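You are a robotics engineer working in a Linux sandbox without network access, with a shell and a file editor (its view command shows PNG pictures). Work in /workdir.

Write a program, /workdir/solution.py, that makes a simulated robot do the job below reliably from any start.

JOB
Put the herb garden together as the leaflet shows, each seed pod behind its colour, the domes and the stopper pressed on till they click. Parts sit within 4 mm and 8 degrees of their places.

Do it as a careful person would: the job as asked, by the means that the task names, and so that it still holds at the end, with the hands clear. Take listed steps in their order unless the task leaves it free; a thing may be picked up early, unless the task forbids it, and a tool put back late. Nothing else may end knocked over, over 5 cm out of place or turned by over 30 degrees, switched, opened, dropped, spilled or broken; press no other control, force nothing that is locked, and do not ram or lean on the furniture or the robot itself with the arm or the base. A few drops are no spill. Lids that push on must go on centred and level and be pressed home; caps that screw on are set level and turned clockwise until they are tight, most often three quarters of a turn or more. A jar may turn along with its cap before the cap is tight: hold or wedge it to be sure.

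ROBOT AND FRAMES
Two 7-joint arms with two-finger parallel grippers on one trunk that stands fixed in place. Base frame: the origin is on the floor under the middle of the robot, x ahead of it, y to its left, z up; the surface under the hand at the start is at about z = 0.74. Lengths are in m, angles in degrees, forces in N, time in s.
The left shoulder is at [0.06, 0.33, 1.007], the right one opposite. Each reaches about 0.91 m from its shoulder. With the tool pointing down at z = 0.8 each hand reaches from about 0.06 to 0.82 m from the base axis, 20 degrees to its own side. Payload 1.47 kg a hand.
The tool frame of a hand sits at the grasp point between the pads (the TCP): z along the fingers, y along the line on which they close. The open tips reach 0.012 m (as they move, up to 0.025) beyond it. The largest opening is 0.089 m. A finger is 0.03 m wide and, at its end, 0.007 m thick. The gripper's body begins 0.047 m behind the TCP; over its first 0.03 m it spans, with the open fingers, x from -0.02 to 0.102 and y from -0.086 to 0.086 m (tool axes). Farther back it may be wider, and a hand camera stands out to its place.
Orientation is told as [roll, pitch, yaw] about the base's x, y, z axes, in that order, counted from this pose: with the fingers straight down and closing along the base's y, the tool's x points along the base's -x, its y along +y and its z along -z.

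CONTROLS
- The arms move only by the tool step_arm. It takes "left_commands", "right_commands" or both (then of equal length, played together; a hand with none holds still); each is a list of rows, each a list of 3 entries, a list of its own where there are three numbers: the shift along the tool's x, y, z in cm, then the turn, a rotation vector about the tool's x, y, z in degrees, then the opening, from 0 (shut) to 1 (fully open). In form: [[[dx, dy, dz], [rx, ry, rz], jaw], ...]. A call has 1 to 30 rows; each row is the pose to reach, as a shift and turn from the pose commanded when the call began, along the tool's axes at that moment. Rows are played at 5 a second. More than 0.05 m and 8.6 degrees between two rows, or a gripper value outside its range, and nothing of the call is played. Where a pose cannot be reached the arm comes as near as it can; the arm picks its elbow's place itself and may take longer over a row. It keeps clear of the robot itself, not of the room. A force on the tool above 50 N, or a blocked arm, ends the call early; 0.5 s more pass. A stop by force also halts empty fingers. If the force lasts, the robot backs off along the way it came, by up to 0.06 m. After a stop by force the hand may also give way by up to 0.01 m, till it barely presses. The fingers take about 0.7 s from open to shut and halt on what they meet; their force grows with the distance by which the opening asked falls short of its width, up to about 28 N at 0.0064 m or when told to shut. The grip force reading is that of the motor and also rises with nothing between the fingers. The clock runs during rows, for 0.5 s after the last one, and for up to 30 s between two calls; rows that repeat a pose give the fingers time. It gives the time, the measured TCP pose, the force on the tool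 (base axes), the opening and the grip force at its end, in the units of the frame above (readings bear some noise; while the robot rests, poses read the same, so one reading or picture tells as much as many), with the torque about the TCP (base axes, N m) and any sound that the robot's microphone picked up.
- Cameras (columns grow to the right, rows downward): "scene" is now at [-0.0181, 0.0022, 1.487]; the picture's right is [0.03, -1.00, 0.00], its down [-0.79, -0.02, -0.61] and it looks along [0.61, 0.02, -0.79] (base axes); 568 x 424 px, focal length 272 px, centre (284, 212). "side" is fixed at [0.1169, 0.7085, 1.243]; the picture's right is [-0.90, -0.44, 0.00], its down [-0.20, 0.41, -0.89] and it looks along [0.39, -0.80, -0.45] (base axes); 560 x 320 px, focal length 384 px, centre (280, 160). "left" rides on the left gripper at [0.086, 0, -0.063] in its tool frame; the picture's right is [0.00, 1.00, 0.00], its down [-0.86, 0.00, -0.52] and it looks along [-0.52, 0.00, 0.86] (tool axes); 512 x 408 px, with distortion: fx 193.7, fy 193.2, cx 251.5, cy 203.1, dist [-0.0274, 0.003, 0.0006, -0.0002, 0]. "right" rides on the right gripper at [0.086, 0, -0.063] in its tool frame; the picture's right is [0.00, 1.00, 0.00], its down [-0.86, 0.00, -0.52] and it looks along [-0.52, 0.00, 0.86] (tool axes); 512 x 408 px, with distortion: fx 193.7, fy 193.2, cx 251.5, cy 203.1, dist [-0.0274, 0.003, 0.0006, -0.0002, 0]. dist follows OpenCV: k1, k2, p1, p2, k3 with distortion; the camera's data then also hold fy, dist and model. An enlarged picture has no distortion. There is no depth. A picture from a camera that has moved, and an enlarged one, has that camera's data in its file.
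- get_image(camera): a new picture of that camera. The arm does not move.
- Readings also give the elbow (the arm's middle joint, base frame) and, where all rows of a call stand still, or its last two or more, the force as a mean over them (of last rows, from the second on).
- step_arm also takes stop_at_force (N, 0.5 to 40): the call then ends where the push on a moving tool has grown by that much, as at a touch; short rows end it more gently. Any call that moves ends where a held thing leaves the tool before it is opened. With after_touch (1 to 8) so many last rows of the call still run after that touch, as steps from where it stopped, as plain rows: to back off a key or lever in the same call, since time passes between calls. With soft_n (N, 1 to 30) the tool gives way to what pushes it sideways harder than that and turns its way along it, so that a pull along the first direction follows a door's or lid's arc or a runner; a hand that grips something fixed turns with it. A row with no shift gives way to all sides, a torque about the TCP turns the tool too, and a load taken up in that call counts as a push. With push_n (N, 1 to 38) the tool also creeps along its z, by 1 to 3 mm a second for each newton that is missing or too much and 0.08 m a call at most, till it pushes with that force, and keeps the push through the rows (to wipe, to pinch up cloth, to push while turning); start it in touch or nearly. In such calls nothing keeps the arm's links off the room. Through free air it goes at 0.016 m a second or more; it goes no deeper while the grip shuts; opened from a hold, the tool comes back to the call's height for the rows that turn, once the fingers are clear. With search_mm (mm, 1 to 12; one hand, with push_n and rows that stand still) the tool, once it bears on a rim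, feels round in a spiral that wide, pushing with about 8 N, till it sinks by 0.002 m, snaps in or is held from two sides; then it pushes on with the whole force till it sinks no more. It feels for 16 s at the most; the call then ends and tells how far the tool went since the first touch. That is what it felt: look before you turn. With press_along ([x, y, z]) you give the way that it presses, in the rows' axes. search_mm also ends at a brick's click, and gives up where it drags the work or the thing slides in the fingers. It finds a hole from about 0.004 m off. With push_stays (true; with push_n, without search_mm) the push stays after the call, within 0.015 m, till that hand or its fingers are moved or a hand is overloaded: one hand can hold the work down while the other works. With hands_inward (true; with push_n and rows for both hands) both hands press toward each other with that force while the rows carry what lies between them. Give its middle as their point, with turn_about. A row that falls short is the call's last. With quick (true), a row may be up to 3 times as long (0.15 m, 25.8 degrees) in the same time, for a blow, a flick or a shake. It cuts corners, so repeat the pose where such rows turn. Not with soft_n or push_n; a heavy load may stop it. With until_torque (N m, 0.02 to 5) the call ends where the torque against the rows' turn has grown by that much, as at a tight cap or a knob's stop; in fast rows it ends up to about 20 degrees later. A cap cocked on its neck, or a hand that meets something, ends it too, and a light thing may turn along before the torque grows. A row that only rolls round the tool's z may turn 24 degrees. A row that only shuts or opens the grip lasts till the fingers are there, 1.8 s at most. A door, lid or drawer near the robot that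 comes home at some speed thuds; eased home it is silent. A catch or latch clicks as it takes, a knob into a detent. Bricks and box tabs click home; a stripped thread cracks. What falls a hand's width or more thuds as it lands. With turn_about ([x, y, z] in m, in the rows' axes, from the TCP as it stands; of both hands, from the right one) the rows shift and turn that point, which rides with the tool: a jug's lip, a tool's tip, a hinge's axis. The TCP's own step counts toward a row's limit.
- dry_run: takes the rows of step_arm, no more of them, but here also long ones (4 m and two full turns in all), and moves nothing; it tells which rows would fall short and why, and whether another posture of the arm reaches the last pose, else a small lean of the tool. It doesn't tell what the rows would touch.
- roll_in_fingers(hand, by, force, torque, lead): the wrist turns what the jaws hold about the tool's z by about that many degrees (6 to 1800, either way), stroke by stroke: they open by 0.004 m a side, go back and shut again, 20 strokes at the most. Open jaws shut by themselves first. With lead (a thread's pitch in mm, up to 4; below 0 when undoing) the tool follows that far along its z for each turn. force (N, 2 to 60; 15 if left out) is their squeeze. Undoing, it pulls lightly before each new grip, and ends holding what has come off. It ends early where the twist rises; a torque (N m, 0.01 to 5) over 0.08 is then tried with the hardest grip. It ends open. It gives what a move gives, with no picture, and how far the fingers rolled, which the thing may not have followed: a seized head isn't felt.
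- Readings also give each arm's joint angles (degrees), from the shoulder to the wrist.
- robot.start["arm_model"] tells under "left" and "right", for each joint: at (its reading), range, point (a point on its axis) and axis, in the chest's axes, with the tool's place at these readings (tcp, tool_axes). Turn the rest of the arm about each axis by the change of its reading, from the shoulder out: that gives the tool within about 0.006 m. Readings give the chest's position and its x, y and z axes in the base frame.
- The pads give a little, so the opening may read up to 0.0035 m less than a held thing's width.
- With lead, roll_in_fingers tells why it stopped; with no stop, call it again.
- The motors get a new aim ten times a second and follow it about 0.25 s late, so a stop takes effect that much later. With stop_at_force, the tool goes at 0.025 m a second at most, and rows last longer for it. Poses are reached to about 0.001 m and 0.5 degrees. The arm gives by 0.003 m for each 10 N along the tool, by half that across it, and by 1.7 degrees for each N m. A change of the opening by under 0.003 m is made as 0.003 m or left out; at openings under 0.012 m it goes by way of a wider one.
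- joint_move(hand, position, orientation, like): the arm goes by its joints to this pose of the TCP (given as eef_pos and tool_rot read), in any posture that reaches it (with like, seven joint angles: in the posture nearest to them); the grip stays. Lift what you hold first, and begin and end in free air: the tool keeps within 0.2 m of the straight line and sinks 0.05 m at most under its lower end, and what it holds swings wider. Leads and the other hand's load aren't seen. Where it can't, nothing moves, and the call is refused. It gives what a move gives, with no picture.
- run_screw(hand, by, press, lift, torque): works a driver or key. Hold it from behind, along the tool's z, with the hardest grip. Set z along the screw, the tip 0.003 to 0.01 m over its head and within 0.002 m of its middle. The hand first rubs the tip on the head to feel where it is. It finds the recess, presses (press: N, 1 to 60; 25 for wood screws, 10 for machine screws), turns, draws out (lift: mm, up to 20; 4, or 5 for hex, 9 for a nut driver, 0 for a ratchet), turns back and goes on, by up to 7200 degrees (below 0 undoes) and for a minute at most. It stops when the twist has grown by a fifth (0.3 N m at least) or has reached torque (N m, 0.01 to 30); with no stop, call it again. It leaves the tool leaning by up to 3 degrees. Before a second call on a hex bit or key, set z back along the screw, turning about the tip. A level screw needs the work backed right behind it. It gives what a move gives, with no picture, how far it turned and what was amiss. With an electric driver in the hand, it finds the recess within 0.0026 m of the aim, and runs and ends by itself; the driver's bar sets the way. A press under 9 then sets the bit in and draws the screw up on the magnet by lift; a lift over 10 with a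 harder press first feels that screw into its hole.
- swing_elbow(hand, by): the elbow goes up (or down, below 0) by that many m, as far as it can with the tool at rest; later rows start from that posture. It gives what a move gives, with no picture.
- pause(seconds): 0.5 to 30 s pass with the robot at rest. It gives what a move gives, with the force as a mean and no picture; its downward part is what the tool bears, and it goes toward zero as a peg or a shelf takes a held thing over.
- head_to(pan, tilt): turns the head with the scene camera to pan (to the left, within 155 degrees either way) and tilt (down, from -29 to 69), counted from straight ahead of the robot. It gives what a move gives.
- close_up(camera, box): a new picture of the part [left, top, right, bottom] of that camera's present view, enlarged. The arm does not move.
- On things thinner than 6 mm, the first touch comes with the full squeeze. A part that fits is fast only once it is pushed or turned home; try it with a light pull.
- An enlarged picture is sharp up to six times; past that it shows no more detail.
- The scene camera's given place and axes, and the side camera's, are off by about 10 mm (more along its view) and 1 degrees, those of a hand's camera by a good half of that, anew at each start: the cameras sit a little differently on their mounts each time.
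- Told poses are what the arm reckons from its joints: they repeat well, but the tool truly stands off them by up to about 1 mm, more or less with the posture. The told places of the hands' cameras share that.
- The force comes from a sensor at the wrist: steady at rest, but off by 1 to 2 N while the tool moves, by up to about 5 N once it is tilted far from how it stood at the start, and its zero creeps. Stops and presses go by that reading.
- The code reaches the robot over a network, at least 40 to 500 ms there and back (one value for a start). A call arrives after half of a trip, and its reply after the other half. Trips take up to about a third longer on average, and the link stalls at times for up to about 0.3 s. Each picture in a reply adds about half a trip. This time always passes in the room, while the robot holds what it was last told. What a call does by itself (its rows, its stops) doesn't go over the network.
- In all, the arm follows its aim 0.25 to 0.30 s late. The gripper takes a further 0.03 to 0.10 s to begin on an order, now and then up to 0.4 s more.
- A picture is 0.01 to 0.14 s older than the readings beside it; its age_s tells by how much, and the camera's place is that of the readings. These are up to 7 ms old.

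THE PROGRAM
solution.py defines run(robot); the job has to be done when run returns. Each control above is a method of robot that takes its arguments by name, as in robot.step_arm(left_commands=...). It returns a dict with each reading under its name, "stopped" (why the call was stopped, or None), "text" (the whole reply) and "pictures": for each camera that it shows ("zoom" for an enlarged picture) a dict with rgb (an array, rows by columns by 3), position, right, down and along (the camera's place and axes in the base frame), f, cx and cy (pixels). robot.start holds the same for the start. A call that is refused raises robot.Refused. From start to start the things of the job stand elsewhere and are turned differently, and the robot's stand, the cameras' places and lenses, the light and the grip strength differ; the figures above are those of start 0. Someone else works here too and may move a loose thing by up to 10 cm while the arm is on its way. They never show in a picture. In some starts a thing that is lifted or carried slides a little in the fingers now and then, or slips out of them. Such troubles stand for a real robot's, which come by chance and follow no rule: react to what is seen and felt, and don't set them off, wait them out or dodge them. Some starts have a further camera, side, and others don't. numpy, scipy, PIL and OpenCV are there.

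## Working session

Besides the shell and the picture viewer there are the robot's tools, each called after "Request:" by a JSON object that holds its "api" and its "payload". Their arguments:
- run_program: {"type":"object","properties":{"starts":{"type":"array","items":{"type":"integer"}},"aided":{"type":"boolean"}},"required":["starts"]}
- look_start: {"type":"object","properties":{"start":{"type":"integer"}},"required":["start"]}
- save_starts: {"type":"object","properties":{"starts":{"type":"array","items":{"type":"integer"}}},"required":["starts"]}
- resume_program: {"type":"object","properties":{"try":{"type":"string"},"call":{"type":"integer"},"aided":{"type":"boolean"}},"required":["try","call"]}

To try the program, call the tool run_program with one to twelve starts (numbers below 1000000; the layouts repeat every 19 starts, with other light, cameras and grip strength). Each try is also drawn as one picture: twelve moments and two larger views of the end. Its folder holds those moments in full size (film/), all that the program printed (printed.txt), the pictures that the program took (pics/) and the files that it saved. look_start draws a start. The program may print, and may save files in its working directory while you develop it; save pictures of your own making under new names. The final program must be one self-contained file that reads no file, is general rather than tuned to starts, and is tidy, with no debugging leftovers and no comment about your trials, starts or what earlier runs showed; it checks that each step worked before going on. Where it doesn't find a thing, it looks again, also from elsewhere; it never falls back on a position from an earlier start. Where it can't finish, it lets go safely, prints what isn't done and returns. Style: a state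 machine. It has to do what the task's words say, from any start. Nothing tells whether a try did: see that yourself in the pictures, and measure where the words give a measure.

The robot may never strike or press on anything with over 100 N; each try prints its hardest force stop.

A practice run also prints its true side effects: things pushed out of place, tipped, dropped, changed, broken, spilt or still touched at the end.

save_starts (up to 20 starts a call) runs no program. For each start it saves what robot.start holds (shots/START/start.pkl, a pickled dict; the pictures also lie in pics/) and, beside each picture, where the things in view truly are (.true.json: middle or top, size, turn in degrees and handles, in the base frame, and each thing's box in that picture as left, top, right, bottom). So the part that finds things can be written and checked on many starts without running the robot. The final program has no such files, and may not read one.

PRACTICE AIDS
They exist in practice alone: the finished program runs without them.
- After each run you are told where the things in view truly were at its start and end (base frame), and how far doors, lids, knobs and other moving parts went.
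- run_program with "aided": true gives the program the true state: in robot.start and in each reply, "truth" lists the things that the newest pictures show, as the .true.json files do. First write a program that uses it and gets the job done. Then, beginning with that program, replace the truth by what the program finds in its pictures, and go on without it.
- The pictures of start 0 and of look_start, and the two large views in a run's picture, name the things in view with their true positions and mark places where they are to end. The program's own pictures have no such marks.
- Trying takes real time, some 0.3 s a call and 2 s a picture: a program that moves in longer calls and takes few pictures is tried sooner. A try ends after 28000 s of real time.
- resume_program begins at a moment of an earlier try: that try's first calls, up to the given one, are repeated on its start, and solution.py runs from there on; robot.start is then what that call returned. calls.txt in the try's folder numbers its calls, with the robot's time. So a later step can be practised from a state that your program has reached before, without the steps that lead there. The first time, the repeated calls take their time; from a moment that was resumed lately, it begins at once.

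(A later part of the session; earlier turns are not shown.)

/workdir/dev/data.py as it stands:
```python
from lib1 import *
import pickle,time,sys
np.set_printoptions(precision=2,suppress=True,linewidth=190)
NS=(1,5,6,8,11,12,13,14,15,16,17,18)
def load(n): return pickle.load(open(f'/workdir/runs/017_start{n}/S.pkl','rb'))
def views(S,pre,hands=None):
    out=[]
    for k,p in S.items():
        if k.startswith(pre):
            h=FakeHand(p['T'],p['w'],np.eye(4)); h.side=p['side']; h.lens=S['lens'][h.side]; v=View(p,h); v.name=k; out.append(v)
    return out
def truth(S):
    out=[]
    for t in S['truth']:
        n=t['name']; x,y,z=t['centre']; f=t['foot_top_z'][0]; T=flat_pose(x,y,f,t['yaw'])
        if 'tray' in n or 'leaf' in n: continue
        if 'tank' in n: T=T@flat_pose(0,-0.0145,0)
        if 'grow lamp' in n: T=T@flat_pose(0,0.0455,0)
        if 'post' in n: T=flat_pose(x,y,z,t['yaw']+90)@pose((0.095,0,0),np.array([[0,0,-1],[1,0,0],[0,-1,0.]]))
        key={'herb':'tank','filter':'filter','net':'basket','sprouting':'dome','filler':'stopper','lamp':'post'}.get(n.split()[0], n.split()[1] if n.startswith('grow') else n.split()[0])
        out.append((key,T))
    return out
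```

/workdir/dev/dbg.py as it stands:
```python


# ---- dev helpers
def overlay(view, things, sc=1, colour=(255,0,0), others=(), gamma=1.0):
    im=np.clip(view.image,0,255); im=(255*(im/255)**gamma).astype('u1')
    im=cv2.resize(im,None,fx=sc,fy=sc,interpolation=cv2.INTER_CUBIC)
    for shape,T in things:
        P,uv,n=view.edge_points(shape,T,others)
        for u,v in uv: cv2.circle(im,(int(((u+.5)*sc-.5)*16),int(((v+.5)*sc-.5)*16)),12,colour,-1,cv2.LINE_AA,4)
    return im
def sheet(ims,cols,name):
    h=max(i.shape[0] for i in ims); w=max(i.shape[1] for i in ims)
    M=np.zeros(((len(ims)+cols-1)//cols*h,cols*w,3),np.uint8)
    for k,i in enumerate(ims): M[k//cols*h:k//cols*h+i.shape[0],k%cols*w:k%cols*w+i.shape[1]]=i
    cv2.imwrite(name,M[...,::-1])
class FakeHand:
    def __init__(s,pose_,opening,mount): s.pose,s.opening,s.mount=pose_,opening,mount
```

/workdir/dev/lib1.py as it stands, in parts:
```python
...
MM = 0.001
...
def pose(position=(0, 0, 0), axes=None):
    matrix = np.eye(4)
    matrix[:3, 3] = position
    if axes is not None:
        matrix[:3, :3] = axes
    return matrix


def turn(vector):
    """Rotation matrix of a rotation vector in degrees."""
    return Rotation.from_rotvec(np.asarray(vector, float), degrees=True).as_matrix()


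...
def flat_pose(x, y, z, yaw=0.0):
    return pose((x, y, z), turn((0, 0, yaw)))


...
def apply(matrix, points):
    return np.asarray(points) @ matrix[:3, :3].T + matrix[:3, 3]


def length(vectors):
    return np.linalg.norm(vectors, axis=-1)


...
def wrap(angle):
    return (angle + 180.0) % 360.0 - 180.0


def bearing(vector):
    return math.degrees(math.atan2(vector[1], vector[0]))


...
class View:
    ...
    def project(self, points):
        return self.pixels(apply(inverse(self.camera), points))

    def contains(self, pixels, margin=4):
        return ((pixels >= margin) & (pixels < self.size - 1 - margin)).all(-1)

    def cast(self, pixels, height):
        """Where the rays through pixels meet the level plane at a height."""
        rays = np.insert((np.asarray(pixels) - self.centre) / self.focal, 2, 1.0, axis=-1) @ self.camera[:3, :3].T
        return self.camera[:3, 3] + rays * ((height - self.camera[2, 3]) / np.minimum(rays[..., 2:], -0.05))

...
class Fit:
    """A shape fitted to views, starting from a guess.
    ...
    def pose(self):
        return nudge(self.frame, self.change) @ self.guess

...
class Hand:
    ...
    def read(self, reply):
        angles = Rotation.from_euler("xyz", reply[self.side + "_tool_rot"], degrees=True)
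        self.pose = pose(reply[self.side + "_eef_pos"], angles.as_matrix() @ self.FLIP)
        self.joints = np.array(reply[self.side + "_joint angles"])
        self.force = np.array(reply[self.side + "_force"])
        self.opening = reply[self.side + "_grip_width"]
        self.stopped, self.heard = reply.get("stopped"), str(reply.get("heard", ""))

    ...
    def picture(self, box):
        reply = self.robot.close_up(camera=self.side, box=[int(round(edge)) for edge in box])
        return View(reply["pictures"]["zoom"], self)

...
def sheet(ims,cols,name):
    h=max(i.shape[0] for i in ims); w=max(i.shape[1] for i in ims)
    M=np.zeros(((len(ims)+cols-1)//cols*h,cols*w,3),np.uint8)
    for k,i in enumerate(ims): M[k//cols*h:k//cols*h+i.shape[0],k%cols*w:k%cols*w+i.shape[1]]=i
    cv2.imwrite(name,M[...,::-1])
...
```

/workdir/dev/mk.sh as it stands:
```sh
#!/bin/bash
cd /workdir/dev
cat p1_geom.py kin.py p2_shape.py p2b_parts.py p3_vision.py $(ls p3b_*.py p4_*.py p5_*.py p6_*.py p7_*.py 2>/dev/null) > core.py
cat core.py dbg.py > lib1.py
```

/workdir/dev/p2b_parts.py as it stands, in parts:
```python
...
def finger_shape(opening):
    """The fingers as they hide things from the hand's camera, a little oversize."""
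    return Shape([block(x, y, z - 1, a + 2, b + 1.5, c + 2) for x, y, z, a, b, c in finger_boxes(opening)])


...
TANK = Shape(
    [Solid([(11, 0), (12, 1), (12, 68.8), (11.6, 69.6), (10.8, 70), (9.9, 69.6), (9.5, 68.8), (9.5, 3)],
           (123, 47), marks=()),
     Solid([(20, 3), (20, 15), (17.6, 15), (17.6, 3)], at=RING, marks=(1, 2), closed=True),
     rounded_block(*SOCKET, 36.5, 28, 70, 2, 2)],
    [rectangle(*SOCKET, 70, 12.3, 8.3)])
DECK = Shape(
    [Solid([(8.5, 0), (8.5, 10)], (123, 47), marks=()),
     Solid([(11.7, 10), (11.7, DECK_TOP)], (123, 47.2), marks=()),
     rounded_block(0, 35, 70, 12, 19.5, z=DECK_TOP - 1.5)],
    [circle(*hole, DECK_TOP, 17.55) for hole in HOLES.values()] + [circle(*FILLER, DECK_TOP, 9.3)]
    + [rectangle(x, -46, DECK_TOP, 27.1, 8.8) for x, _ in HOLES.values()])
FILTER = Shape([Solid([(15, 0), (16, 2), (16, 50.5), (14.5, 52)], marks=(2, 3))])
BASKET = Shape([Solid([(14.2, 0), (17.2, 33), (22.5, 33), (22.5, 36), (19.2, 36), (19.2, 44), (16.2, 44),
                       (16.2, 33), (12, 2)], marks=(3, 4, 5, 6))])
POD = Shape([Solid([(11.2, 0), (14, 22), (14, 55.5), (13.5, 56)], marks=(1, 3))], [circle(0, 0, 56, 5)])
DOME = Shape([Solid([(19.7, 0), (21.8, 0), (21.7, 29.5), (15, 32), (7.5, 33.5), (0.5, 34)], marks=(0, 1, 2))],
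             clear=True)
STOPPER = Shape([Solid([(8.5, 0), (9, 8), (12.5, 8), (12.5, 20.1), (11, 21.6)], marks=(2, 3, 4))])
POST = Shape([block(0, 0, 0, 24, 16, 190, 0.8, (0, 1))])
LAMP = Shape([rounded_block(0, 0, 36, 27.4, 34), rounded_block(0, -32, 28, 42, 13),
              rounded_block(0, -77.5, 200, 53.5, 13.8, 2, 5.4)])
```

```bash
cd /workdir/dev; cat > p2c_kinds.py <<'E'
TABLE = 0.74
TRAY_FLOOR = TABLE + 4 * MM


def lattice(low, high, spacing):
    """Points all over the faces of a box."""
    lines = [np.linspace(a, b, 2 + int((b - a) / spacing)) for a, b in zip(low, high)]
    points = np.stack(np.meshgrid(*lines), -1).reshape(-1, 3)
    return points[((points == low) | (points == high)).any(1)]


class Rest:
    """One way for a shape to rest on a level surface, with points on it and points just beside it."""

    def __init__(self, shape, tilt, turns):
        corners = shape.corners @ turn(tilt).T
        low, high = corners.min(0), corners.max(0)
        self.pose = pose(-np.append((low + high)[:2] / 2, low[2]), turn(tilt))
        self.height, self.radius = high[2] - low[2], length((high - low)[:2]) / 2
        self.turns = turns
        random = np.random.default_rng(0)
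        triangles = apply(self.pose, shape.triangles)
        area = length(np.cross(triangles[:, 1] - triangles[:, 0], triangles[:, 2] - triangles[:, 0]))
        chosen = triangles[random.choice(len(area), 48, p=area / area.sum())]
        self.inside = (chosen * random.dirichlet((1, 1, 1), 48)[..., None]).sum(1)
        plan = np.zeros((400, 400), np.uint8)
        for triangle in triangles:
            cv2.fillConvexPoly(plan, (triangle[:, :2] / MM + 200).round().astype(np.int32), 1)
        gap = ndimage.distance_transform_edt(plan == 0)
        ring = cv2.findContours(np.uint8(gap < 4 + 40 * self.radius), cv2.RETR_EXTERNAL, cv2.CHAIN_APPROX_NONE)[0][0]
        ring = MM * (ring[np.linspace(0, len(ring), 24, endpoint=False).astype(int), 0] - 200)
        self.beside = np.array([np.insert(ring, 2, z, 1) for z in (0, self.height)])


class Kind:
    """A kind of part.

    `colour` and `tolerance` are tints (see `tint`) counted from the table's wood, `tilts` are the
    rotation vectors that lead to the ways it may rest, the likeliest first.
    """

    def __init__(self, name, shape, colour, tolerance, tilts=((0, 0, 0),), is_round=False):
        self.name, self.shape, self.round = name, shape, is_round
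        self.colour, self.tolerance = np.array(colour), np.array(tolerance)
        self.rests = [Rest(shape, tilt, not is_round or tilt[1] % 180 != 0) for tilt in tilts]


def round_kind(name, shape, colour, tolerance=(0.3, 0.3, 1.0), lying=90):
    return Kind(name, shape, colour, tolerance, [(0, 0, 0), (0, lying, 0), (0, 180, 0)], True)


WHITE = (-0.22, 0.34, 0.3), (0.13, 0.13, 0.8)
KINDS = {kind.name: kind for kind in [
    Kind("tank", TANK, *WHITE),
    Kind("deck", DECK, (-0.27, 0.27, 0.3), (0.1, 0.1, 0.6)),
    Kind("lamp", LAMP, *WHITE),
    Kind("post", POST, *WHITE, [(90, 0, 0), (0, 90, 0)]),
    round_kind("filter", FILTER, (-0.85, 0.9, -0.5)),
    round_kind("basket", BASKET, (-0.1, 0.3, -2.1), (0.4, 0.4, 0.7), 76),
    round_kind("basil", POD, (-0.75, -0.3, -0.8)),
    round_kind("chive", POD, (0.2, 1.0, -0.7)),
    round_kind("thyme", POD, (0.55, -0.3, -0.4), (0.22, 0.22, 1.0)),
    round_kind("stopper", STOPPER, (-0.75, 0.85, -0.3)),
    round_kind("dome", DOME, (-0.14, 0.27, -0.2), (0.13, 0.13, 0.5))]}


class Thing:
    """A part of the kit, where it was last seen."""

    def __init__(self, kind, place):
        self.kind, self.shape, self.pose = kind, kind.shape, place

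    @property
    def middle(self):
        return apply(self.pose, self.shape.middle)


E
cat > p3b_find.py <<'E'
# ----------------------------------------------------------------------------------------------
# Finding things
# ----------------------------------------------------------------------------------------------


def tint(image):
    """Log ratios of red and of blue to green, and log brightness; light only adds to these."""
    red, green, blue = np.moveaxis(np.log(image + 4), -1, 0)
    return np.stack([red - green, blue - green, (red + green + blue) / 3], -1)


def wood_tint(views):
    """The tint of the table top, which is most of what is warm and bright in views of the table."""
    tints = np.concatenate([tint(view.image[::4, ::4]).reshape(-1, 3) for view in views])
    warm = tints[tints[:, 1] < -0.15]
    return np.median(warm[warm[:, 2] > np.median(warm[:, 2])], 0)


def likeness(view, colour, tolerance):
    """How well each pixel of a view matches a colour, from 0 to 1."""
    off = (tint(view.image) - view.hand.wood - colour) / tolerance
    return 1 / (1 + (0.7 * (off ** 2).sum(-1)) ** 2)


def covered(view, things, margin):
    """The pixels of a view that things or the hand's own fingers cover."""
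    mask = np.zeros(view.size[::-1], np.uint8)
    for shape, place in [(finger_shape(view.opening), view.tool)] + [(t.shape, t.pose) for t in things]:
        for triangle in view.project(apply(place, shape.triangles)).round().astype(np.int32):
            cv2.fillConvexPoly(mask, triangle, 1)
    return cv2.dilate(mask, np.ones((2 * margin + 1,) * 2)) > 0


def sample(view, layer, points):
    """The values of a picture's layer where points show; NaN outside the picture."""
    pixels = view.project(points)
    column, row = np.moveaxis(np.clip(pixels.round(), 0, view.size - 1).astype(int), -1, 0)
    return np.where(view.contains(pixels, 0), layer[row, column], np.nan)


def patch_score(views, layers, rest, spots):
    """How well the layers show a thing's colour on it but not beside it, for rows of (x, y, z, yaw)."""
    cos, sin = np.cos(np.radians(spots[:, 3:])), np.sin(np.radians(spots[:, 3:]))
    x, y, z = np.concatenate([rest.inside, *rest.beside]).T
    points = np.stack([cos * x - sin * y, sin * x + cos * y, z + 0 * cos], -1) + spots[:, None, :3]
    total, weight = 0, 0
    for view, layer in zip(views, layers):
        inside, low, high = np.split(sample(view, layer, points), [len(rest.inside), -len(rest.beside[1])], 1)
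        seen = np.isfinite(inside).mean(1)
        score = np.nan_to_num(inside).mean(1) - seen * np.nan_to_num(np.fmin(low, high), nan=0.5).mean(1)
        total, weight = total + score * seen ** 2, weight + seen ** 3
    return total / np.maximum(weight, 1)


def proposals(views, layers, rest, count):
    """The likeliest distinct places of a thing that rests in a given way, with their scores."""
    random = np.random.default_rng(0)
    step = np.array([1, 1, 0, 0]) * (2 * MM + rest.radius / 12) + [0, 0, 0, 10 * rest.turns]
    seeds = np.concatenate([view.cast(np.argwhere(layer > 0.3)[:, ::-1], TABLE + rest.height / 2)
                            for view, layer in zip(views, layers)])
    seeds = np.unique((seeds[:, :2] / step[0] / 2).round(), axis=0) * step[0] * 2
    yaws = np.arange(0, 360, 12) if rest.turns else [0]
    spots = np.array([(x, y, TRAY_FLOOR, yaw) for x, y in seeds for yaw in yaws]).reshape(-1, 4)
    scores = np.concatenate([patch_score(views, layers, rest, part) for part in np.array_split(spots, 20)])
    found = []
    while len(found) < count and len(spots) and scores.max() > 0.15:
        best = spots[scores.argmax()]
        for shrink in (1, 0.6, 0.35):
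            trials = np.vstack([best, best + shrink * step * random.normal(size=(150, 4))])
            trial_scores = patch_score(views, layers, rest, trials)
            best = trials[trial_scores.argmax()]
        found.append((trial_scores.max(), flat_pose(*best) @ rest.pose))
        scores[scores.argmax()] = 0
        scores[(length(spots[:, :2] - best[:2]) < 0.8 * rest.radius) & (np.abs(wrap(spots[:, 3] - best[3])) < 60)] = 0
    return found


def upright_frame(shape, place):
    """The base's axes at the middle of a placed shape."""
    return pose(apply(place, shape.middle))


def detect(views, kind, known, count, rests):
    """Up to `count` things of a kind that the views show besides the known things."""
    layers = [np.where(covered(view, known, 2), np.nan, likeness(view, kind.colour, kind.tolerance)) for view in views]
    others = [(thing.shape, thing.pose) for thing in known]
    rated = []
    for rest in rests:
        for score, guess in proposals(views, layers, rest, count + 3):
            if score > 0.3:
                seeing = [view for view in views if view.contains(view.project(apply(guess, kind.shape.middle)))]
                fit = Fit(seeing, kind.shape, guess, (5, 5, 2, 0, 0, 4 * rest.turns),
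                          upright_frame(kind.shape, guess), others)
                rated.append((score * fit.quality, score, fit.quality, Thing(kind, fit.pose)))
    rated.sort(key=lambda entry: -entry[0])
    return rated


E
sed -i 's/p2b_parts.py p3/p2b_parts.py p2c_kinds.py p3/' mk.sh; ./mk.sh
cat > t_find.py <<'E'
from data import *
CNT={'basket':3,'dome':3}
def run(n):
    S=load(n); TR=truth(S)
    for side,names in (('left','tank deck filter basket'),('right','tank lamp post basil chive thyme stopper dome')):
        V=views(S,'ov_'+side); w=wood_tint(V)
        for v in V: v.hand.wood=w
        known=[]
        for name in names.split():
            k=KINDS[name]; t0=time.time(); r=detect(V,k,known,CNT.get(name,1),k.rests[:1]); s=''
            for _,sc,q,th in r:
                d=min(length(th.middle-apply(T,k.shape.middle))/MM+(0 if k.round or name=='post' else abs(wrap(bearing(T[:3,0])-bearing(th.pose[:3,0])))) for nm,T in TR if nm==name)
                s+=f' [{sc:.2f} {q:.2f} {d:.0f}]'
            print(n,side[0],f'{name:7s}{time.time()-t0:.1f}s',s)
            known+=[e[-1] for e in r[:CNT.get(name,1)]]
for n in map(int,sys.argv[1:]): run(n)
E
python t_find.py 14 6
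```

```text
14 l tank   1.0s  [0.73 0.44 206] [0.69 0.40 40] [0.54 0.29 262] [0.51 0.22 413]
14 l deck   1.1s  [0.71 0.80 8] [0.80 0.46 187] [0.47 0.18 202] [0.45 0.16 177]
14 l filter 0.3s  [0.56 0.68 6] [0.55 0.67 6] [0.31 0.22 38] [0.31 0.21 37]
14 l basket 0.6s  [0.73 0.43 6] [0.73 0.43 6] [0.73 0.42 6] [0.68 0.44 6] [0.59 0.47 5] [0.64 0.43 6]
14 r tank   1.0s  [0.79 0.62 11] [0.82 0.51 210] [0.48 0.14 364] [0.47 0.14 396]
14 r lamp   0.8s  [0.85 0.39 9] [0.74 0.33 252] [0.57 0.20 78] [0.53 0.16 139]
14 r post   0.6s  [0.52 0.45 4] [0.49 0.41 427] [0.40 0.34 350] [0.38 0.25 312]
14 r basil  0.3s  [0.48 0.50 6] [0.50 0.44 6] [0.46 0.42 6]
14 r chive  0.3s  [0.57 0.46 2] [0.41 0.46 11] [0.40 0.43 13] [0.36 0.40 17]
14 r thyme  0.1s  [0.47 0.34 3]
14 r stopper0.2s  [0.49 0.43 8] [0.45 0.41 6]
14 r dome   0.6s  [0.57 0.31 15] [0.56 0.29 7] [0.55 0.27 6] [0.48 0.27 237] [0.46 0.26 214] [0.46 0.24 226]
6 l tank   1.0s  [0.72 0.57 12] [0.72 0.51 201] [0.52 0.28 408] [0.54 0.18 817]
6 l deck   0.8s  [0.70 0.74 11] [0.73 0.41 191] [0.53 0.26 605] [0.46 0.24 636]
6 l filter 0.3s  [0.53 0.61 12] [0.52 0.61 12] [0.52 0.61 12] [0.50 0.61 12]
6 l basket 0.5s  [0.70 0.39 11] [0.58 0.40 11] [0.56 0.40 10] [0.50 0.41 11]
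6 r tank   1.0s  [0.76 0.62 5] [0.69 0.49 206] [0.47 0.33 373] [0.47 0.26 190]
6 r lamp   0.8s  [0.89 0.71 6] [0.76 0.50 250] [0.62 0.43 556] [0.62 0.28 733]
6 r post   0.6s  [0.64 0.58 652] [0.61 0.59 649] [0.65 0.47 45] [0.51 0.38 649]
6 r basil  0.3s  [0.66 0.71 5] [0.66 0.71 5] [0.64 0.71 5] [0.63 0.71 5]
6 r chive  0.2s  [0.58 0.71 6] [0.58 0.71 6]
6 r thyme  0.1s  [0.46 0.65 5]
6 r stopper0.1s  [0.64 0.59 6]
6 r dome   0.7s  [0.69 0.47 8] [0.65 0.48 7] [0.60 0.46 7] [0.47 0.34 150] [0.42 0.35 383] [0.44 0.32 183]
```

```bash
cd /workdir/dev; cat > t_mask.py <<'E'
from data import *
ims=[]
for n,side in ((6,'right'),(14,'right'),(14,'left')):
    S=load(n); V=views(S,'ov_'+side); w=wood_tint(V)
    for v in V:
        v.hand.wood=w; ims.append(np.clip(v.image,0,255).astype('u1'))
        L=np.dstack([likeness(v,KINDS[k].colour,KINDS[k].tolerance) for k in ('post','dome','basket')]); ims.append((255*L).astype('u1'))
sheet(ims,4,'/tmp/a.png')
E
python t_mask.py
```

```text
(no output)
```

View /tmp/a.png

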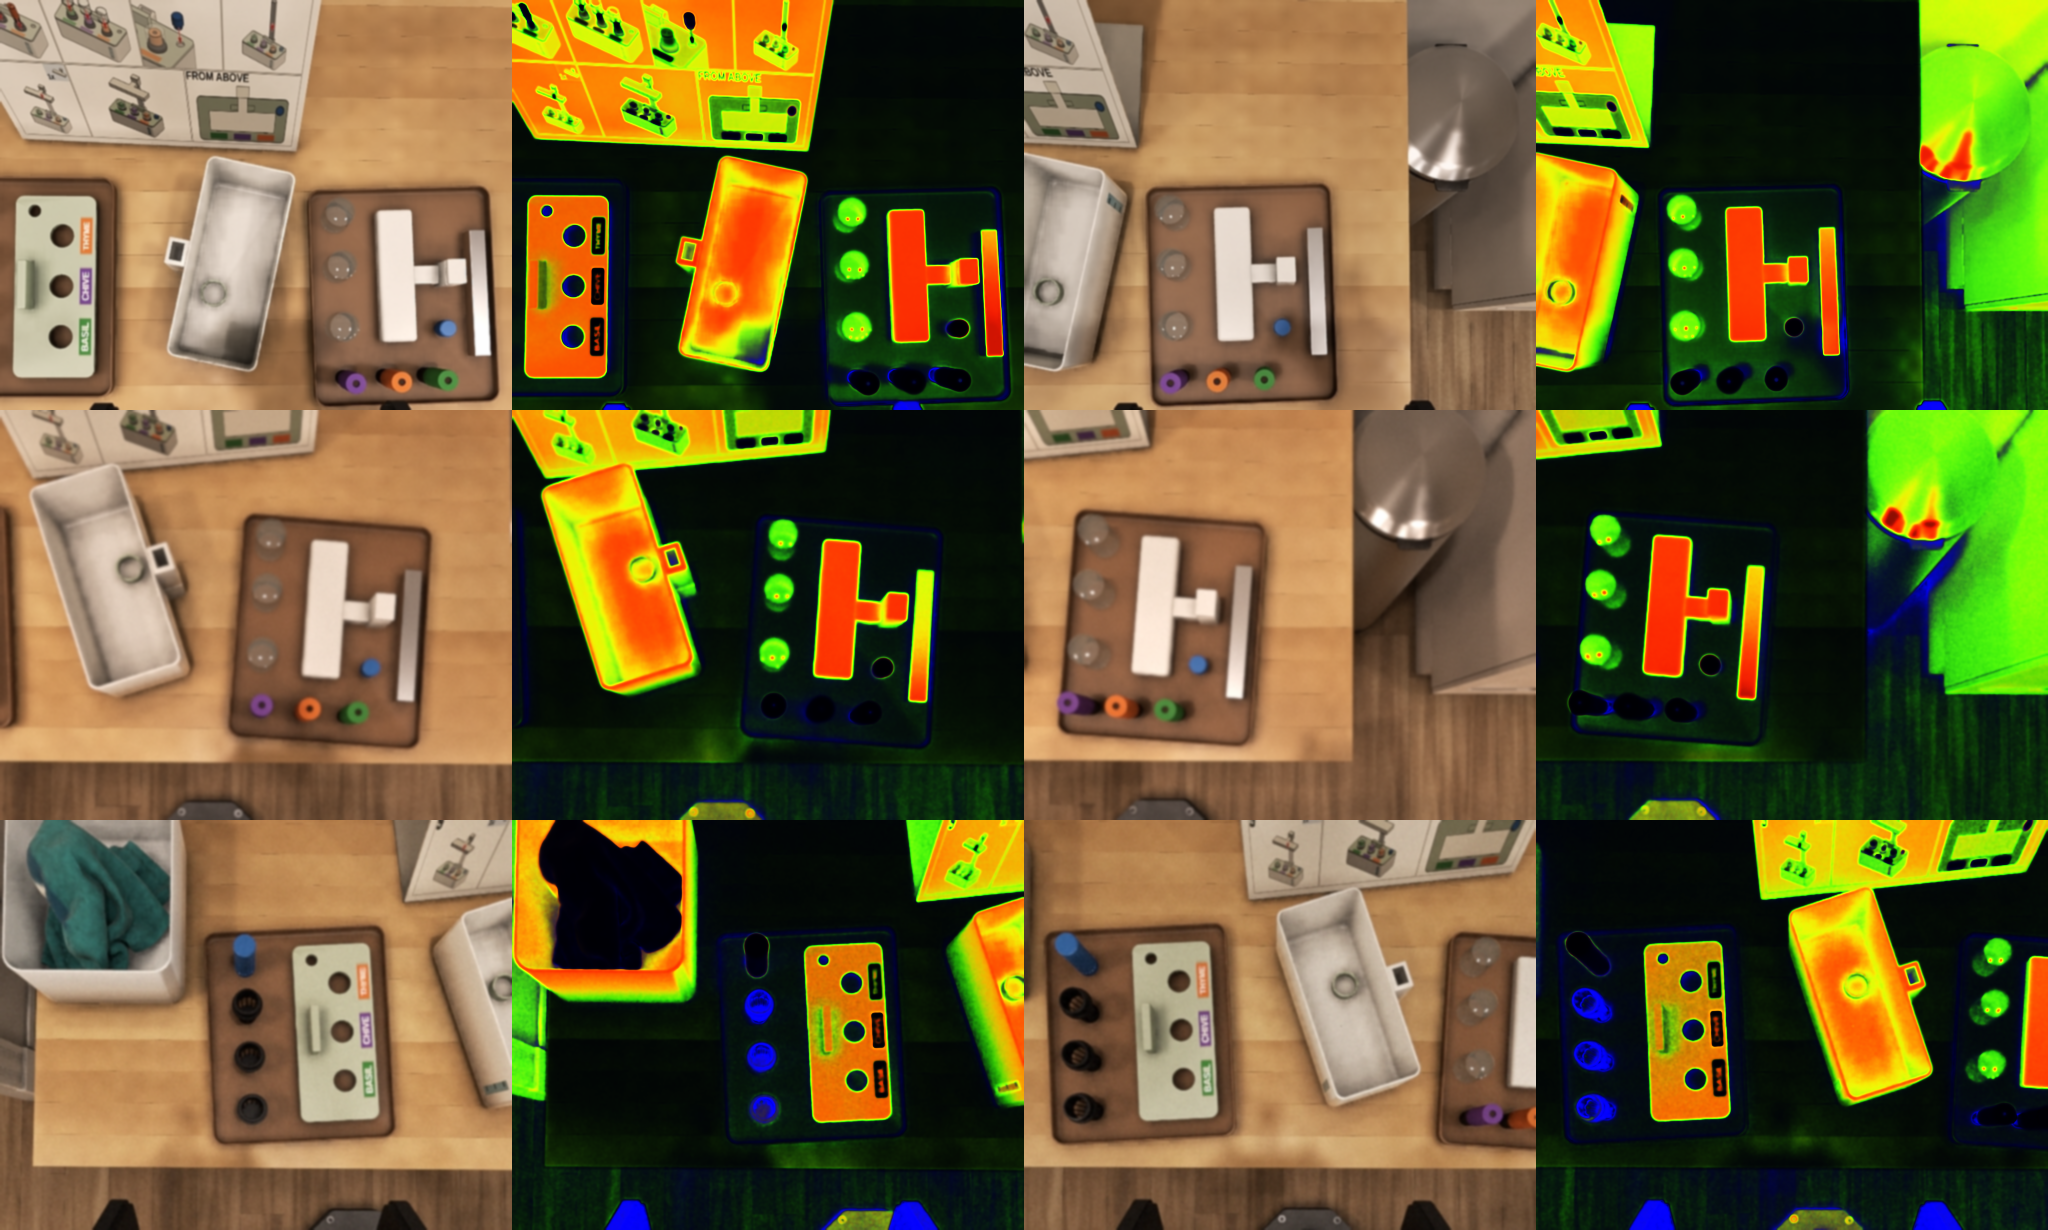

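```bash
cd /workdir/dev; python - <<'E'
s=open('p3b_find.py').read()
a=s.index('def patch_score'); 
s=s[:a]+'''def bareness(view):
    """How well each pixel matches the table's wood or the trays."""
    return np.maximum(likeness(view, (0, 0, -0.2), (0.12, 0.12, 1.0)), likeness(view, (0.04, 0.14, -0.7), (0.12, 0.14, 1.2)))


def patch_score(views, layers, rest, spots):
    """How well views show a thing's colour on it and bare ground beside it, for rows of (x, y, z, yaw)."""
    cos, sin = np.cos(np.radians(spots[:, 3:])), np.sin(np.radians(spots[:, 3:]))
    x, y, z = np.concatenate([rest.inside, *rest.beside]).T
    points = np.stack([cos * x - sin * y, sin * x + cos * y, z + 0 * cos], -1) + spots[:, None, :3]
    total, weight = 0, 0
    for view, layer in zip(views, layers):
        inside, low, high = np.split(sample(view, layer, points), [len(rest.inside), -len(rest.beside[1])], 1)
        seen = np.isfinite(inside[..., 0]).mean(1)
        beside = np.nan_to_num(np.fmax(low[..., 1], high[..., 1]), nan=0.6).mean(1)
        total, weight = total + np.nan_to_num(inside[..., 0]).mean(1) * beside * seen ** 2, weight + seen ** 3
    return total / np.maximum(weight, 1)


def proposals(views, layers, rest, count):
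    """The likeliest distinct places of a thing that rests in a given way, with their scores."""
    random = np.random.default_rng(0)
    step = np.array([1, 1, 0, 0]) * (2 * MM + rest.radius / 12) + [0, 0, 0, 8 * rest.turns]
    seeds = np.concatenate([view.cast(np.argwhere(layer[..., 0] > 0.3)[:, ::-1], TABLE + rest.height / 2)
                            for view, layer in zip(views, layers)])
    seeds = np.unique((seeds[:, :2] / step[0] / 2).round(), axis=0) * step[0] * 2
    yaws = np.arange(0, 360, 12) if rest.turns else [0]
    spots = np.array([(x, y, TRAY_FLOOR, yaw) for x, y in seeds for yaw in yaws]).reshape(-1, 4)
    scores = np.concatenate([patch_score(views, layers, rest, part) for part in np.array_split(spots, 20)])
    found = []
    while len(found) < count and len(spots) and scores.max() > 0.15:
        best = first = spots[scores.argmax()]
        for shrink in (1, 1, 0.7, 0.5, 0.3, 0.2):
            trials = np.vstack([best, best + shrink * step * random.normal(size=(200, 4))])
            trial_scores = patch_score(views, layers, rest, trials)
            best = trials[trial_scores.argmax()]
        found.append((trial_scores.max(), flat_pose(*best) @ rest.pose))
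        for spot in (first, best):
            near = length(spots[:, :2] - spot[:2]) < 0.015 + 0.6 * rest.radius
            scores[near & (np.abs(wrap(spots[:, 3] - spot[3])) < 60)] = 0
    return found


def upright_frame(shape, place):
    """The base's axes at the middle of a placed shape."""
    return pose(apply(place, shape.middle))


def detect(views, kind, known, count, rests):
    """Up to `count` things of a kind that the views show besides the known things."""
    layers = []
    for view in views:
        colour = likeness(view, kind.colour, kind.tolerance)
        layers.append(np.dstack([colour, np.clip(bareness(view) - colour, 0, 1)]))
        layers[-1][covered(view, known, 2)] = np.nan
    others = [(thing.shape, thing.pose) for thing in known]
    rated = []
    for rest in rests:
        for score, guess in proposals(views, layers, rest, count + 3):
            if score > 0.3:
                seeing = [view for view in views if view.contains(view.project(apply(guess, kind.shape.middle)))]
                slack = 3 + 30 * rest.radius
                fit = Fit(seeing, kind.shape, guess, (slack, slack, 2, 0, 0, 3 * rest.turns),
                          upright_frame(kind.shape, guess), others)
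                rated.append((score * fit.quality, score, fit.quality, Thing(kind, fit.pose)))
    rated.sort(key=lambda entry: -entry[0])
    return rated


'''
s=s.replace("return np.where(view.contains(pixels, 0), layer[row, column], np.nan)","return np.where(view.contains(pixels, 0)[..., None], layer[row, column], np.nan)")
open('p3b_find.py','w').write(s)
E
./mk.sh; python t_find.py 1 5 6 8 11 12 > /tmp/o1 & python t_find.py 13 14 15 16 17 18 > /tmp/o2; wait; cat /tmp/o1 /tmp/o2 | sort -k3,3 -s | awk '{ $4=""; print }' | sed 's/0\././g' | cut -c1-110
```

```text
1 r basil  [.45 .76 8]
5 r basil  [.63 .49 7]
6 r basil  [.63 .71 5] [.63 .71 5]
8 r basil  [.56 .64 7] [.55 .64 7]
11 r basil  [.63 .79 6] [.63 .79 6]
12 r basil  [.57 .53 10]
13 r basil  [.62 .76 7] [.61 .76 7]
14 r basil  [.50 .50 6] [.50 .43 6]
15 r basil  [.72 .57 12]
16 r basil  [.55 .81 5]
17 r basil  [.56 .73 6]
18 r basil  [.59 .70 6]
1 l basket  [.77 .61 5] [.83 .55 5] [.70 .64 5] [.69 .64 5]
5 l basket  [.74 .47 5] [.74 .46 5] [.66 .45 5] [.66 .45 5] [.62 .41 4] [.62 .41 4]
6 l basket  [.68 .38 11] [.57 .40 10] [.52 .41 11]
8 l basket  [.79 .51 5] [.70 .50 5] [.70 .50 5] [.60 .47 5]
11 l basket  [.72 .44 8] [.67 .42 8] [.67 .42 8] [.55 .42 7] [.55 .43 7]
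12 l basket  [.73 .39 8] [.73 .38 8] [.58 .41 9] [.58 .41 9] [.49 .44 9]
13 l basket  [.80 .41 4] [.73 .42 4] [.59 .45 5]
14 l basket  [.67 .44 6] [.67 .44 6] [.68 .42 6] [.58 .48 5]
15 l basket  [.76 .55 3] [.75 .55 3] [.82 .49 3] [.82 .48 3] [.73 .49 4] [.73 .49 3]
16 l basket  [.70 .45 2] [.57 .44 2] [.57 .43 4] [.54 .43 3]
17 l basket  [.70 .42 5] [.70 .42 6] [.64 .43 8] [.59 .43 7] [.59 .43 7]
18 l basket  [.70 .32 3] [.65 .34 7] [.64 .34 7] [.61 .35 6]
1 r chive  [.52 .58 7]
5 r chive  [.65 .44 7] [.65 .44 8]
6 r chive  [.55 .71 6]
8 r chive  [.58 .56 6]
11 r chive  [.64 .76 5] [.60 .76 5]
12 r chive  [.65 .40 13] [.65 .36 11]
13 r chive  [.63 .77 7] [.63 .77 7]
14 r chive  [.52 .44 2] [.43 .43 13] [.40 .39 17]
15 r chive  [.77 .43 6]
16 r chive  [.57 .73 5] [.47 .72 5]
17 r chive  [.64 .74 5] [.64 .74 5]
18 r chive  [.62 .66 4] [.62 .66 5]
1 l deck  [.76 .86 5] [.80 .48 185] [.69 .39 212] [.47 .19 216]
5 l deck  [.78 .77 8] [.83 .45 187] [.45 .17 191] [.44 .16 177]
6 l deck  [.66 .74 11] [.69 .41 190] [.54 .34 249] [.41 .18 174]
8 l deck  [.72 .75 5] [.62 .58 12] [.81 .44 185] [.45 .18 192]
11 l deck  [.76 .75 8] [.83 .44 187] [.59 .33 248] [.44 .21 200]
12 l deck  [.76 .71 6] [.82 .39 185] [.43 .20 202] [.44 .14 187]
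13 l deck  [.75 .69 7] [.63 .47 28] [.81 .36 184] [.64 .35 206]
14 l deck  [.68 .80 8] [.74 .46 187] [.47 .17 226] [.42 .16 169]
15 l deck  [.77 .80 5] [.83 .45 184] [.69 .41 212] [.43 .18 153]
16 l deck  [.73 .81 8] [.79 .45 187] [.43 .25 201] [.44 .24 189]
17 l deck  [.71 .84 11] [.79 .46 190] [.61 .24 242] [.44 .16 206]
18 l deck  [.71 .65 10] [.78 .42 189] [.78 .42 188] [.45 .17 210]
1 r dome  [.53 .46 8] [.34 .31 120] [.31 .26 103] [.35 .22 276] [.31 .23 545] [.31 .22 103]
5 r dome  [.60 .37 6] [.62 .31 10] [.61 .31 10] [.37 .25 119] [.44 .21 172] [.38 .24 506]
6 r dome  [.68 .47 8] [.66 .48 7] [.63 .45 7] [.39 .34 435] [.44 .27 302] [.37 .32 145]
8 r dome  [.63 .44 11] [.63 .41 8] [.63 .39 8] [.43 .26 200] [.44 .25 181] [.43 .24 169]
11 r dome  [.66 .49 5] [.68 .42 6] [.67 .41 7] [.38 .30 112] [.44 .23 178] [.37 .26 147]
12 r dome  [.57 .41 9] [.62 .30 4] [.59 .31 7] [.40 .23 260] [.37 .24 526] [.36 .23 491]
13 r dome  [.70 .40 7] [.68 .39 6] [.64 .36 6] [.42 .25 161] [.36 .25 460] [.36 .19 428]
14 r dome  [.54 .31 15] [.58 .29 5] [.56 .28 7] [.49 .20 200] [.37 .19 527] [.36 .17 146]
15 r dome  [.68 .35 8] [.68 .32 6] [.69 .26 5] [.38 .27 112] [.34 .24 428] [.35 .19 466]
16 r dome  [.66 .46 5] [.66 .41 5] [.66 .36 5] [.42 .27 143] [.37 .27 504] [.37 .23 149]
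17 r dome  [.63 .46 5] [.59 .47 4] [.56 .44 4] [.40 .29 273] [.46 .22 169] [.42 .24 308]
18 r dome  [.69 .51 3] [.70 .42 3] [.72 .41 4] [.34 .32 152] [.39 .24 270] [.32 .29 533]
1 l filter  [.60 .74 4] [.34 .29 14]
5 l filter  [.47 .62 6] [.46 .62 6]
6 l filter  [.50 .62 12]
8 l filter  [.58 .62 5] [.58 .62 5]
11 l filter  [.52 .67 8]
12 l filter  [.49 .63 8] [.47 .63 8]
13 l filter  [.52 .50 2] [.52 .50 2]
14 l filter  [.46 .67 6] [.46 .67 6] [.46 .67 6]
15 l filter  [.56 .62 3] [.56 .62 3] [.36 .59 2]
16 l filter  [.53 .54 3]
17 l filter  [.51 .59 7] [.51 .59 7] [.48 .59 7]
18 l filter  [.48 .46 5] [.49 .43 4]
1 r lamp  [.47 .20 112] [.43 .22 338] [.43 .21 476] [.41 .20 281]
5 r lamp  [.85 .42 7] [.70 .31 245] [.56 .21 121] [.57 .16 135]
6 r lamp  [.89 .71 6] [.74 .51 250] [.60 .43 30] [.54 .23 141]
8 r lamp  [.88 .64 9] [.70 .46 237] [.60 .41 36] [.54 .24 143]
11 r lamp  [.90 .64 6] [.73 .44 247] [.57 .24 141] [.55 .20 128]
12 r lamp  [.83 .47 7] [.69 .39 239] [.53 .24 162] [.57 .21 122]
13 r lamp  [.89 .69 8] [.72 .50 243] [.58 .22 143] [.51 .24 267]
14 r lamp  [.83 .40 9] [.72 .30 240] [.60 .29 44] [.54 .24 148]
15 r lamp  [.88 .51 11] [.72 .31 250] [.58 .18 150] [.53 .15 110]
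16 r lamp  [.89 .58 5] [.71 .43 248] [.57 .24 125] [.56 .20 122]
17 r lamp  [.87 .66 6] [.73 .47 243] [.58 .42 36] [.53 .26 128]
18 r lamp  [.90 .63 6] [.73 .46 248] [.55 .23 143] [.55 .18 118]
1 r post  [.44 .56 485] [.43 .52 422] [.47 .42 445] [.45 .41 426]
5 r post  [.79 .56 4] [.75 .55 5] [.54 .58 503] [.54 .55 508]
6 r post  [.77 .60 7] [.54 .58 650] [.50 .44 655] [.51 .32 617]
8 r post  [.71 .46 9] [.65 .43 11] [.59 .34 21] [.49 .31 65]
11 r post  [.78 .67 6] [.73 .66 6] [.66 .57 7] [.48 .47 563]
12 r post  [.77 .50 10] [.72 .51 9] [.49 .54 554] [.46 .53 581]
13 r post  [.76 .66 8] [.72 .65 8] [.62 .48 43] [.49 .55 507]
14 r post  [.61 .45 3] [.60 .46 3] [.42 .35 75] [.36 .27 354]
15 r post  [.80 .74 8] [.74 .74 8] [.58 .58 36] [.44 .40 401]
16 r post  [.75 .70 6] [.72 .69 6] [.58 .48 34] [.44 .45 627]
17 r post  [.76 .65 5] [.75 .64 5] [.69 .65 4] [.61 .48 37]
18 r post  [.78 .62 6] [.74 .62 6] [.62 .50 30] [.42 .40 496]
1 r stopper.1s  .53 7]
5 r stopper.1s  .43 6]
6 r stopper.1s  .60 6]
8 r stopper.1s  .48 8]
11 r stopper.1s  .59 6]
12 r stopper.1s  .34 6]
13 r stopper.1s  .69 8]
15 r stopper.1s  .32 8]
16 r stopper.1s  .59 6]
17 r stopper.1s  .49 5]
18 r stopper.1s  .50 6]
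14 r stopper.2s  .43 8] [.51 .36 5]
1 l tank  [.77 .59 7] [.69 .45 201] [.49 .30 356] [.50 .24 125]
1 r tank  [.45 .21 390] [.46 .18 455] [.46 .18 406] [.43 .15 537]
5 l tank  [.88 .60 8] [.72 .39 260] [.61 .30 314] [.60 .30 390]
5 r tank  [.89 .48 14] [.78 .38 216] [.54 .25 159] [.52 .21 129]
6 l tank  [.67 .57 12] [.66 .53 201] [.50 .30 410] [.44 .20 159]
6 r tank  [.76 .62 5] [.70 .50 206] [.52 .36 177] [.46 .23 157]
8 l tank  [.81 .75 6] [.76 .55 209] [.54 .26 44] [.51 .23 399]
8 r tank  [.69 .71 11] [.74 .63 202] [.45 .23 136] [.47 .18 441]
11 l tank  [.72 .37 212] [.68 .30 56] [.52 .32 341] [.51 .17 168]
11 r tank  [.76 .71 6] [.82 .57 206] [.51 .24 194] [.54 .21 140]
12 l tank  [.83 .70 8] [.79 .61 204] [.52 .25 405] [.54 .17 121]
12 r tank  [.85 .45 11] [.78 .44 215] [.54 .25 134] [.61 .19 194]
13 l tank  [.82 .71 11] [.81 .51 206] [.50 .28 235] [.51 .20 176]
13 r tank  [.81 .62 7] [.74 .47 212] [.52 .27 131] [.50 .22 152]
14 l tank  [.74 .68 5] [.69 .54 204] [.50 .29 440] [.45 .30 175]
14 r tank  [.75 .62 11] [.74 .52 210] [.60 .29 253] [.47 .15 391]
15 l tank  [.75 .68 11] [.79 .55 209] [.55 .34 338] [.55 .20 220]
15 r tank  [.79 .56 7] [.71 .49 205] [.45 .23 183] [.48 .19 122]
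16 l tank  [.81 .61 3] [.71 .44 208] [.58 .31 413] [.55 .24 376]
16 r tank  [.76 .64 6] [.76 .53 210] [.50 .17 203] [.47 .16 433]
17 l tank  [.74 .45 8] [.76 .29 196] [.56 .34 404] [.57 .31 258]
17 r tank  [.83 .67 3] [.77 .54 209] [.50 .20 113] [.53 .17 180]
18 l tank  [.79 .53 10] [.76 .53 200] [.53 .22 217] [.50 .21 131]
18 r tank  [.87 .68 5] [.76 .52 204] [.54 .25 131] [.49 .22 343]
1 r thyme  [.46 .75 8]
5 r thyme  [.46 .50 8]
6 r thyme  [.46 .65 5]
8 r thyme  [.44 .58 7]
11 r thyme  [.52 .72 6] [.51 .72 6]
12 r thyme  [.43 .48 12]
13 r thyme  [.53 .64 7]
14 r thyme  [.41 .33 5] [.32 .40 9]
15 r thyme  [.60 .47 11]
16 r thyme  [.50 .70 5]
17 r thyme  [.40 .73 5]
18 r thyme  [.42 .71 5]
```

```bash
cd /workdir/dev; cat > t_mask.py <<'E'
from data import *
ims=[]
for n,side in ((1,'right'),):
    S=load(n); V=views(S,'ov_'+side); w=wood_tint(V); print(w)
    for v in V:
        v.hand.wood=w; ims.append(np.clip(v.image,0,255).astype('u1'))
        L=np.dstack([likeness(v,KINDS[k].colour,KINDS[k].tolerance) for k in ('post','dome')]+[bareness(v)]); ims.append((255*L).astype('u1'))
sheet([cv2.resize(i,None,fx=.7,fy=.7,interpolation=cv2.INTER_AREA) for i in ims],4,'/tmp/a.png')
for n in NS:
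    S=load(n); print(n,*[wood_tint([v]) for v in views(S,'ov_left')+views(S,'ov_right')])
E
python t_mask.py
```

```text
[ 0.18 -0.32  4.83]
1 [ 0.21 -0.37  4.76] [ 0.21 -0.37  4.86] [ 0.17 -0.31  4.91] [ 0.18 -0.32  4.69]
5 [ 0.29 -0.39  4.89] [ 0.3  -0.41  4.83] [ 0.26 -0.36  4.88] [ 0.27 -0.37  4.85]
6 [ 0.29 -0.41  4.95] [ 0.26 -0.39  4.94] [ 0.27 -0.42  5.  ] [ 0.27 -0.42  4.92]
8 [ 0.19 -0.39  4.9 ] [ 0.17 -0.35  4.98] [ 0.25 -0.39  5.02] [ 0.25 -0.4   4.98]
11 [ 0.25 -0.39  4.8 ] [ 0.25 -0.39  4.86] [ 0.2  -0.36  4.95] [ 0.21 -0.38  4.88]
12 [ 0.25 -0.35  5.05] [ 0.26 -0.37  4.92] [ 0.25 -0.35  4.73] [ 0.26 -0.36  4.66]
13 [ 0.22 -0.35  4.69] [ 0.21 -0.33  4.73] [ 0.24 -0.35  4.77] [ 0.24 -0.35  4.74]
14 [ 0.27 -0.43  4.98] [ 0.28 -0.43  4.91] [ 0.31 -0.45  4.96] [ 0.31 -0.43  4.94]
15 [ 0.19 -0.35  4.92] [ 0.2  -0.35  4.91] [ 0.21 -0.37  4.84] [ 0.22 -0.37  4.76]
16 [ 0.24 -0.38  4.89] [ 0.24 -0.38  4.84] [ 0.22 -0.35  5.08] [ 0.23 -0.38  4.9 ]
17 [ 0.21 -0.36  5.02] [ 0.22 -0.38  4.95] [ 0.21 -0.37  5.05] [ 0.22 -0.39  5.08]
18 [ 0.24 -0.39  4.82] [ 0.25 -0.4   4.84] [ 0.26 -0.41  4.81] [ 0.27 -0.43  4.78]
```

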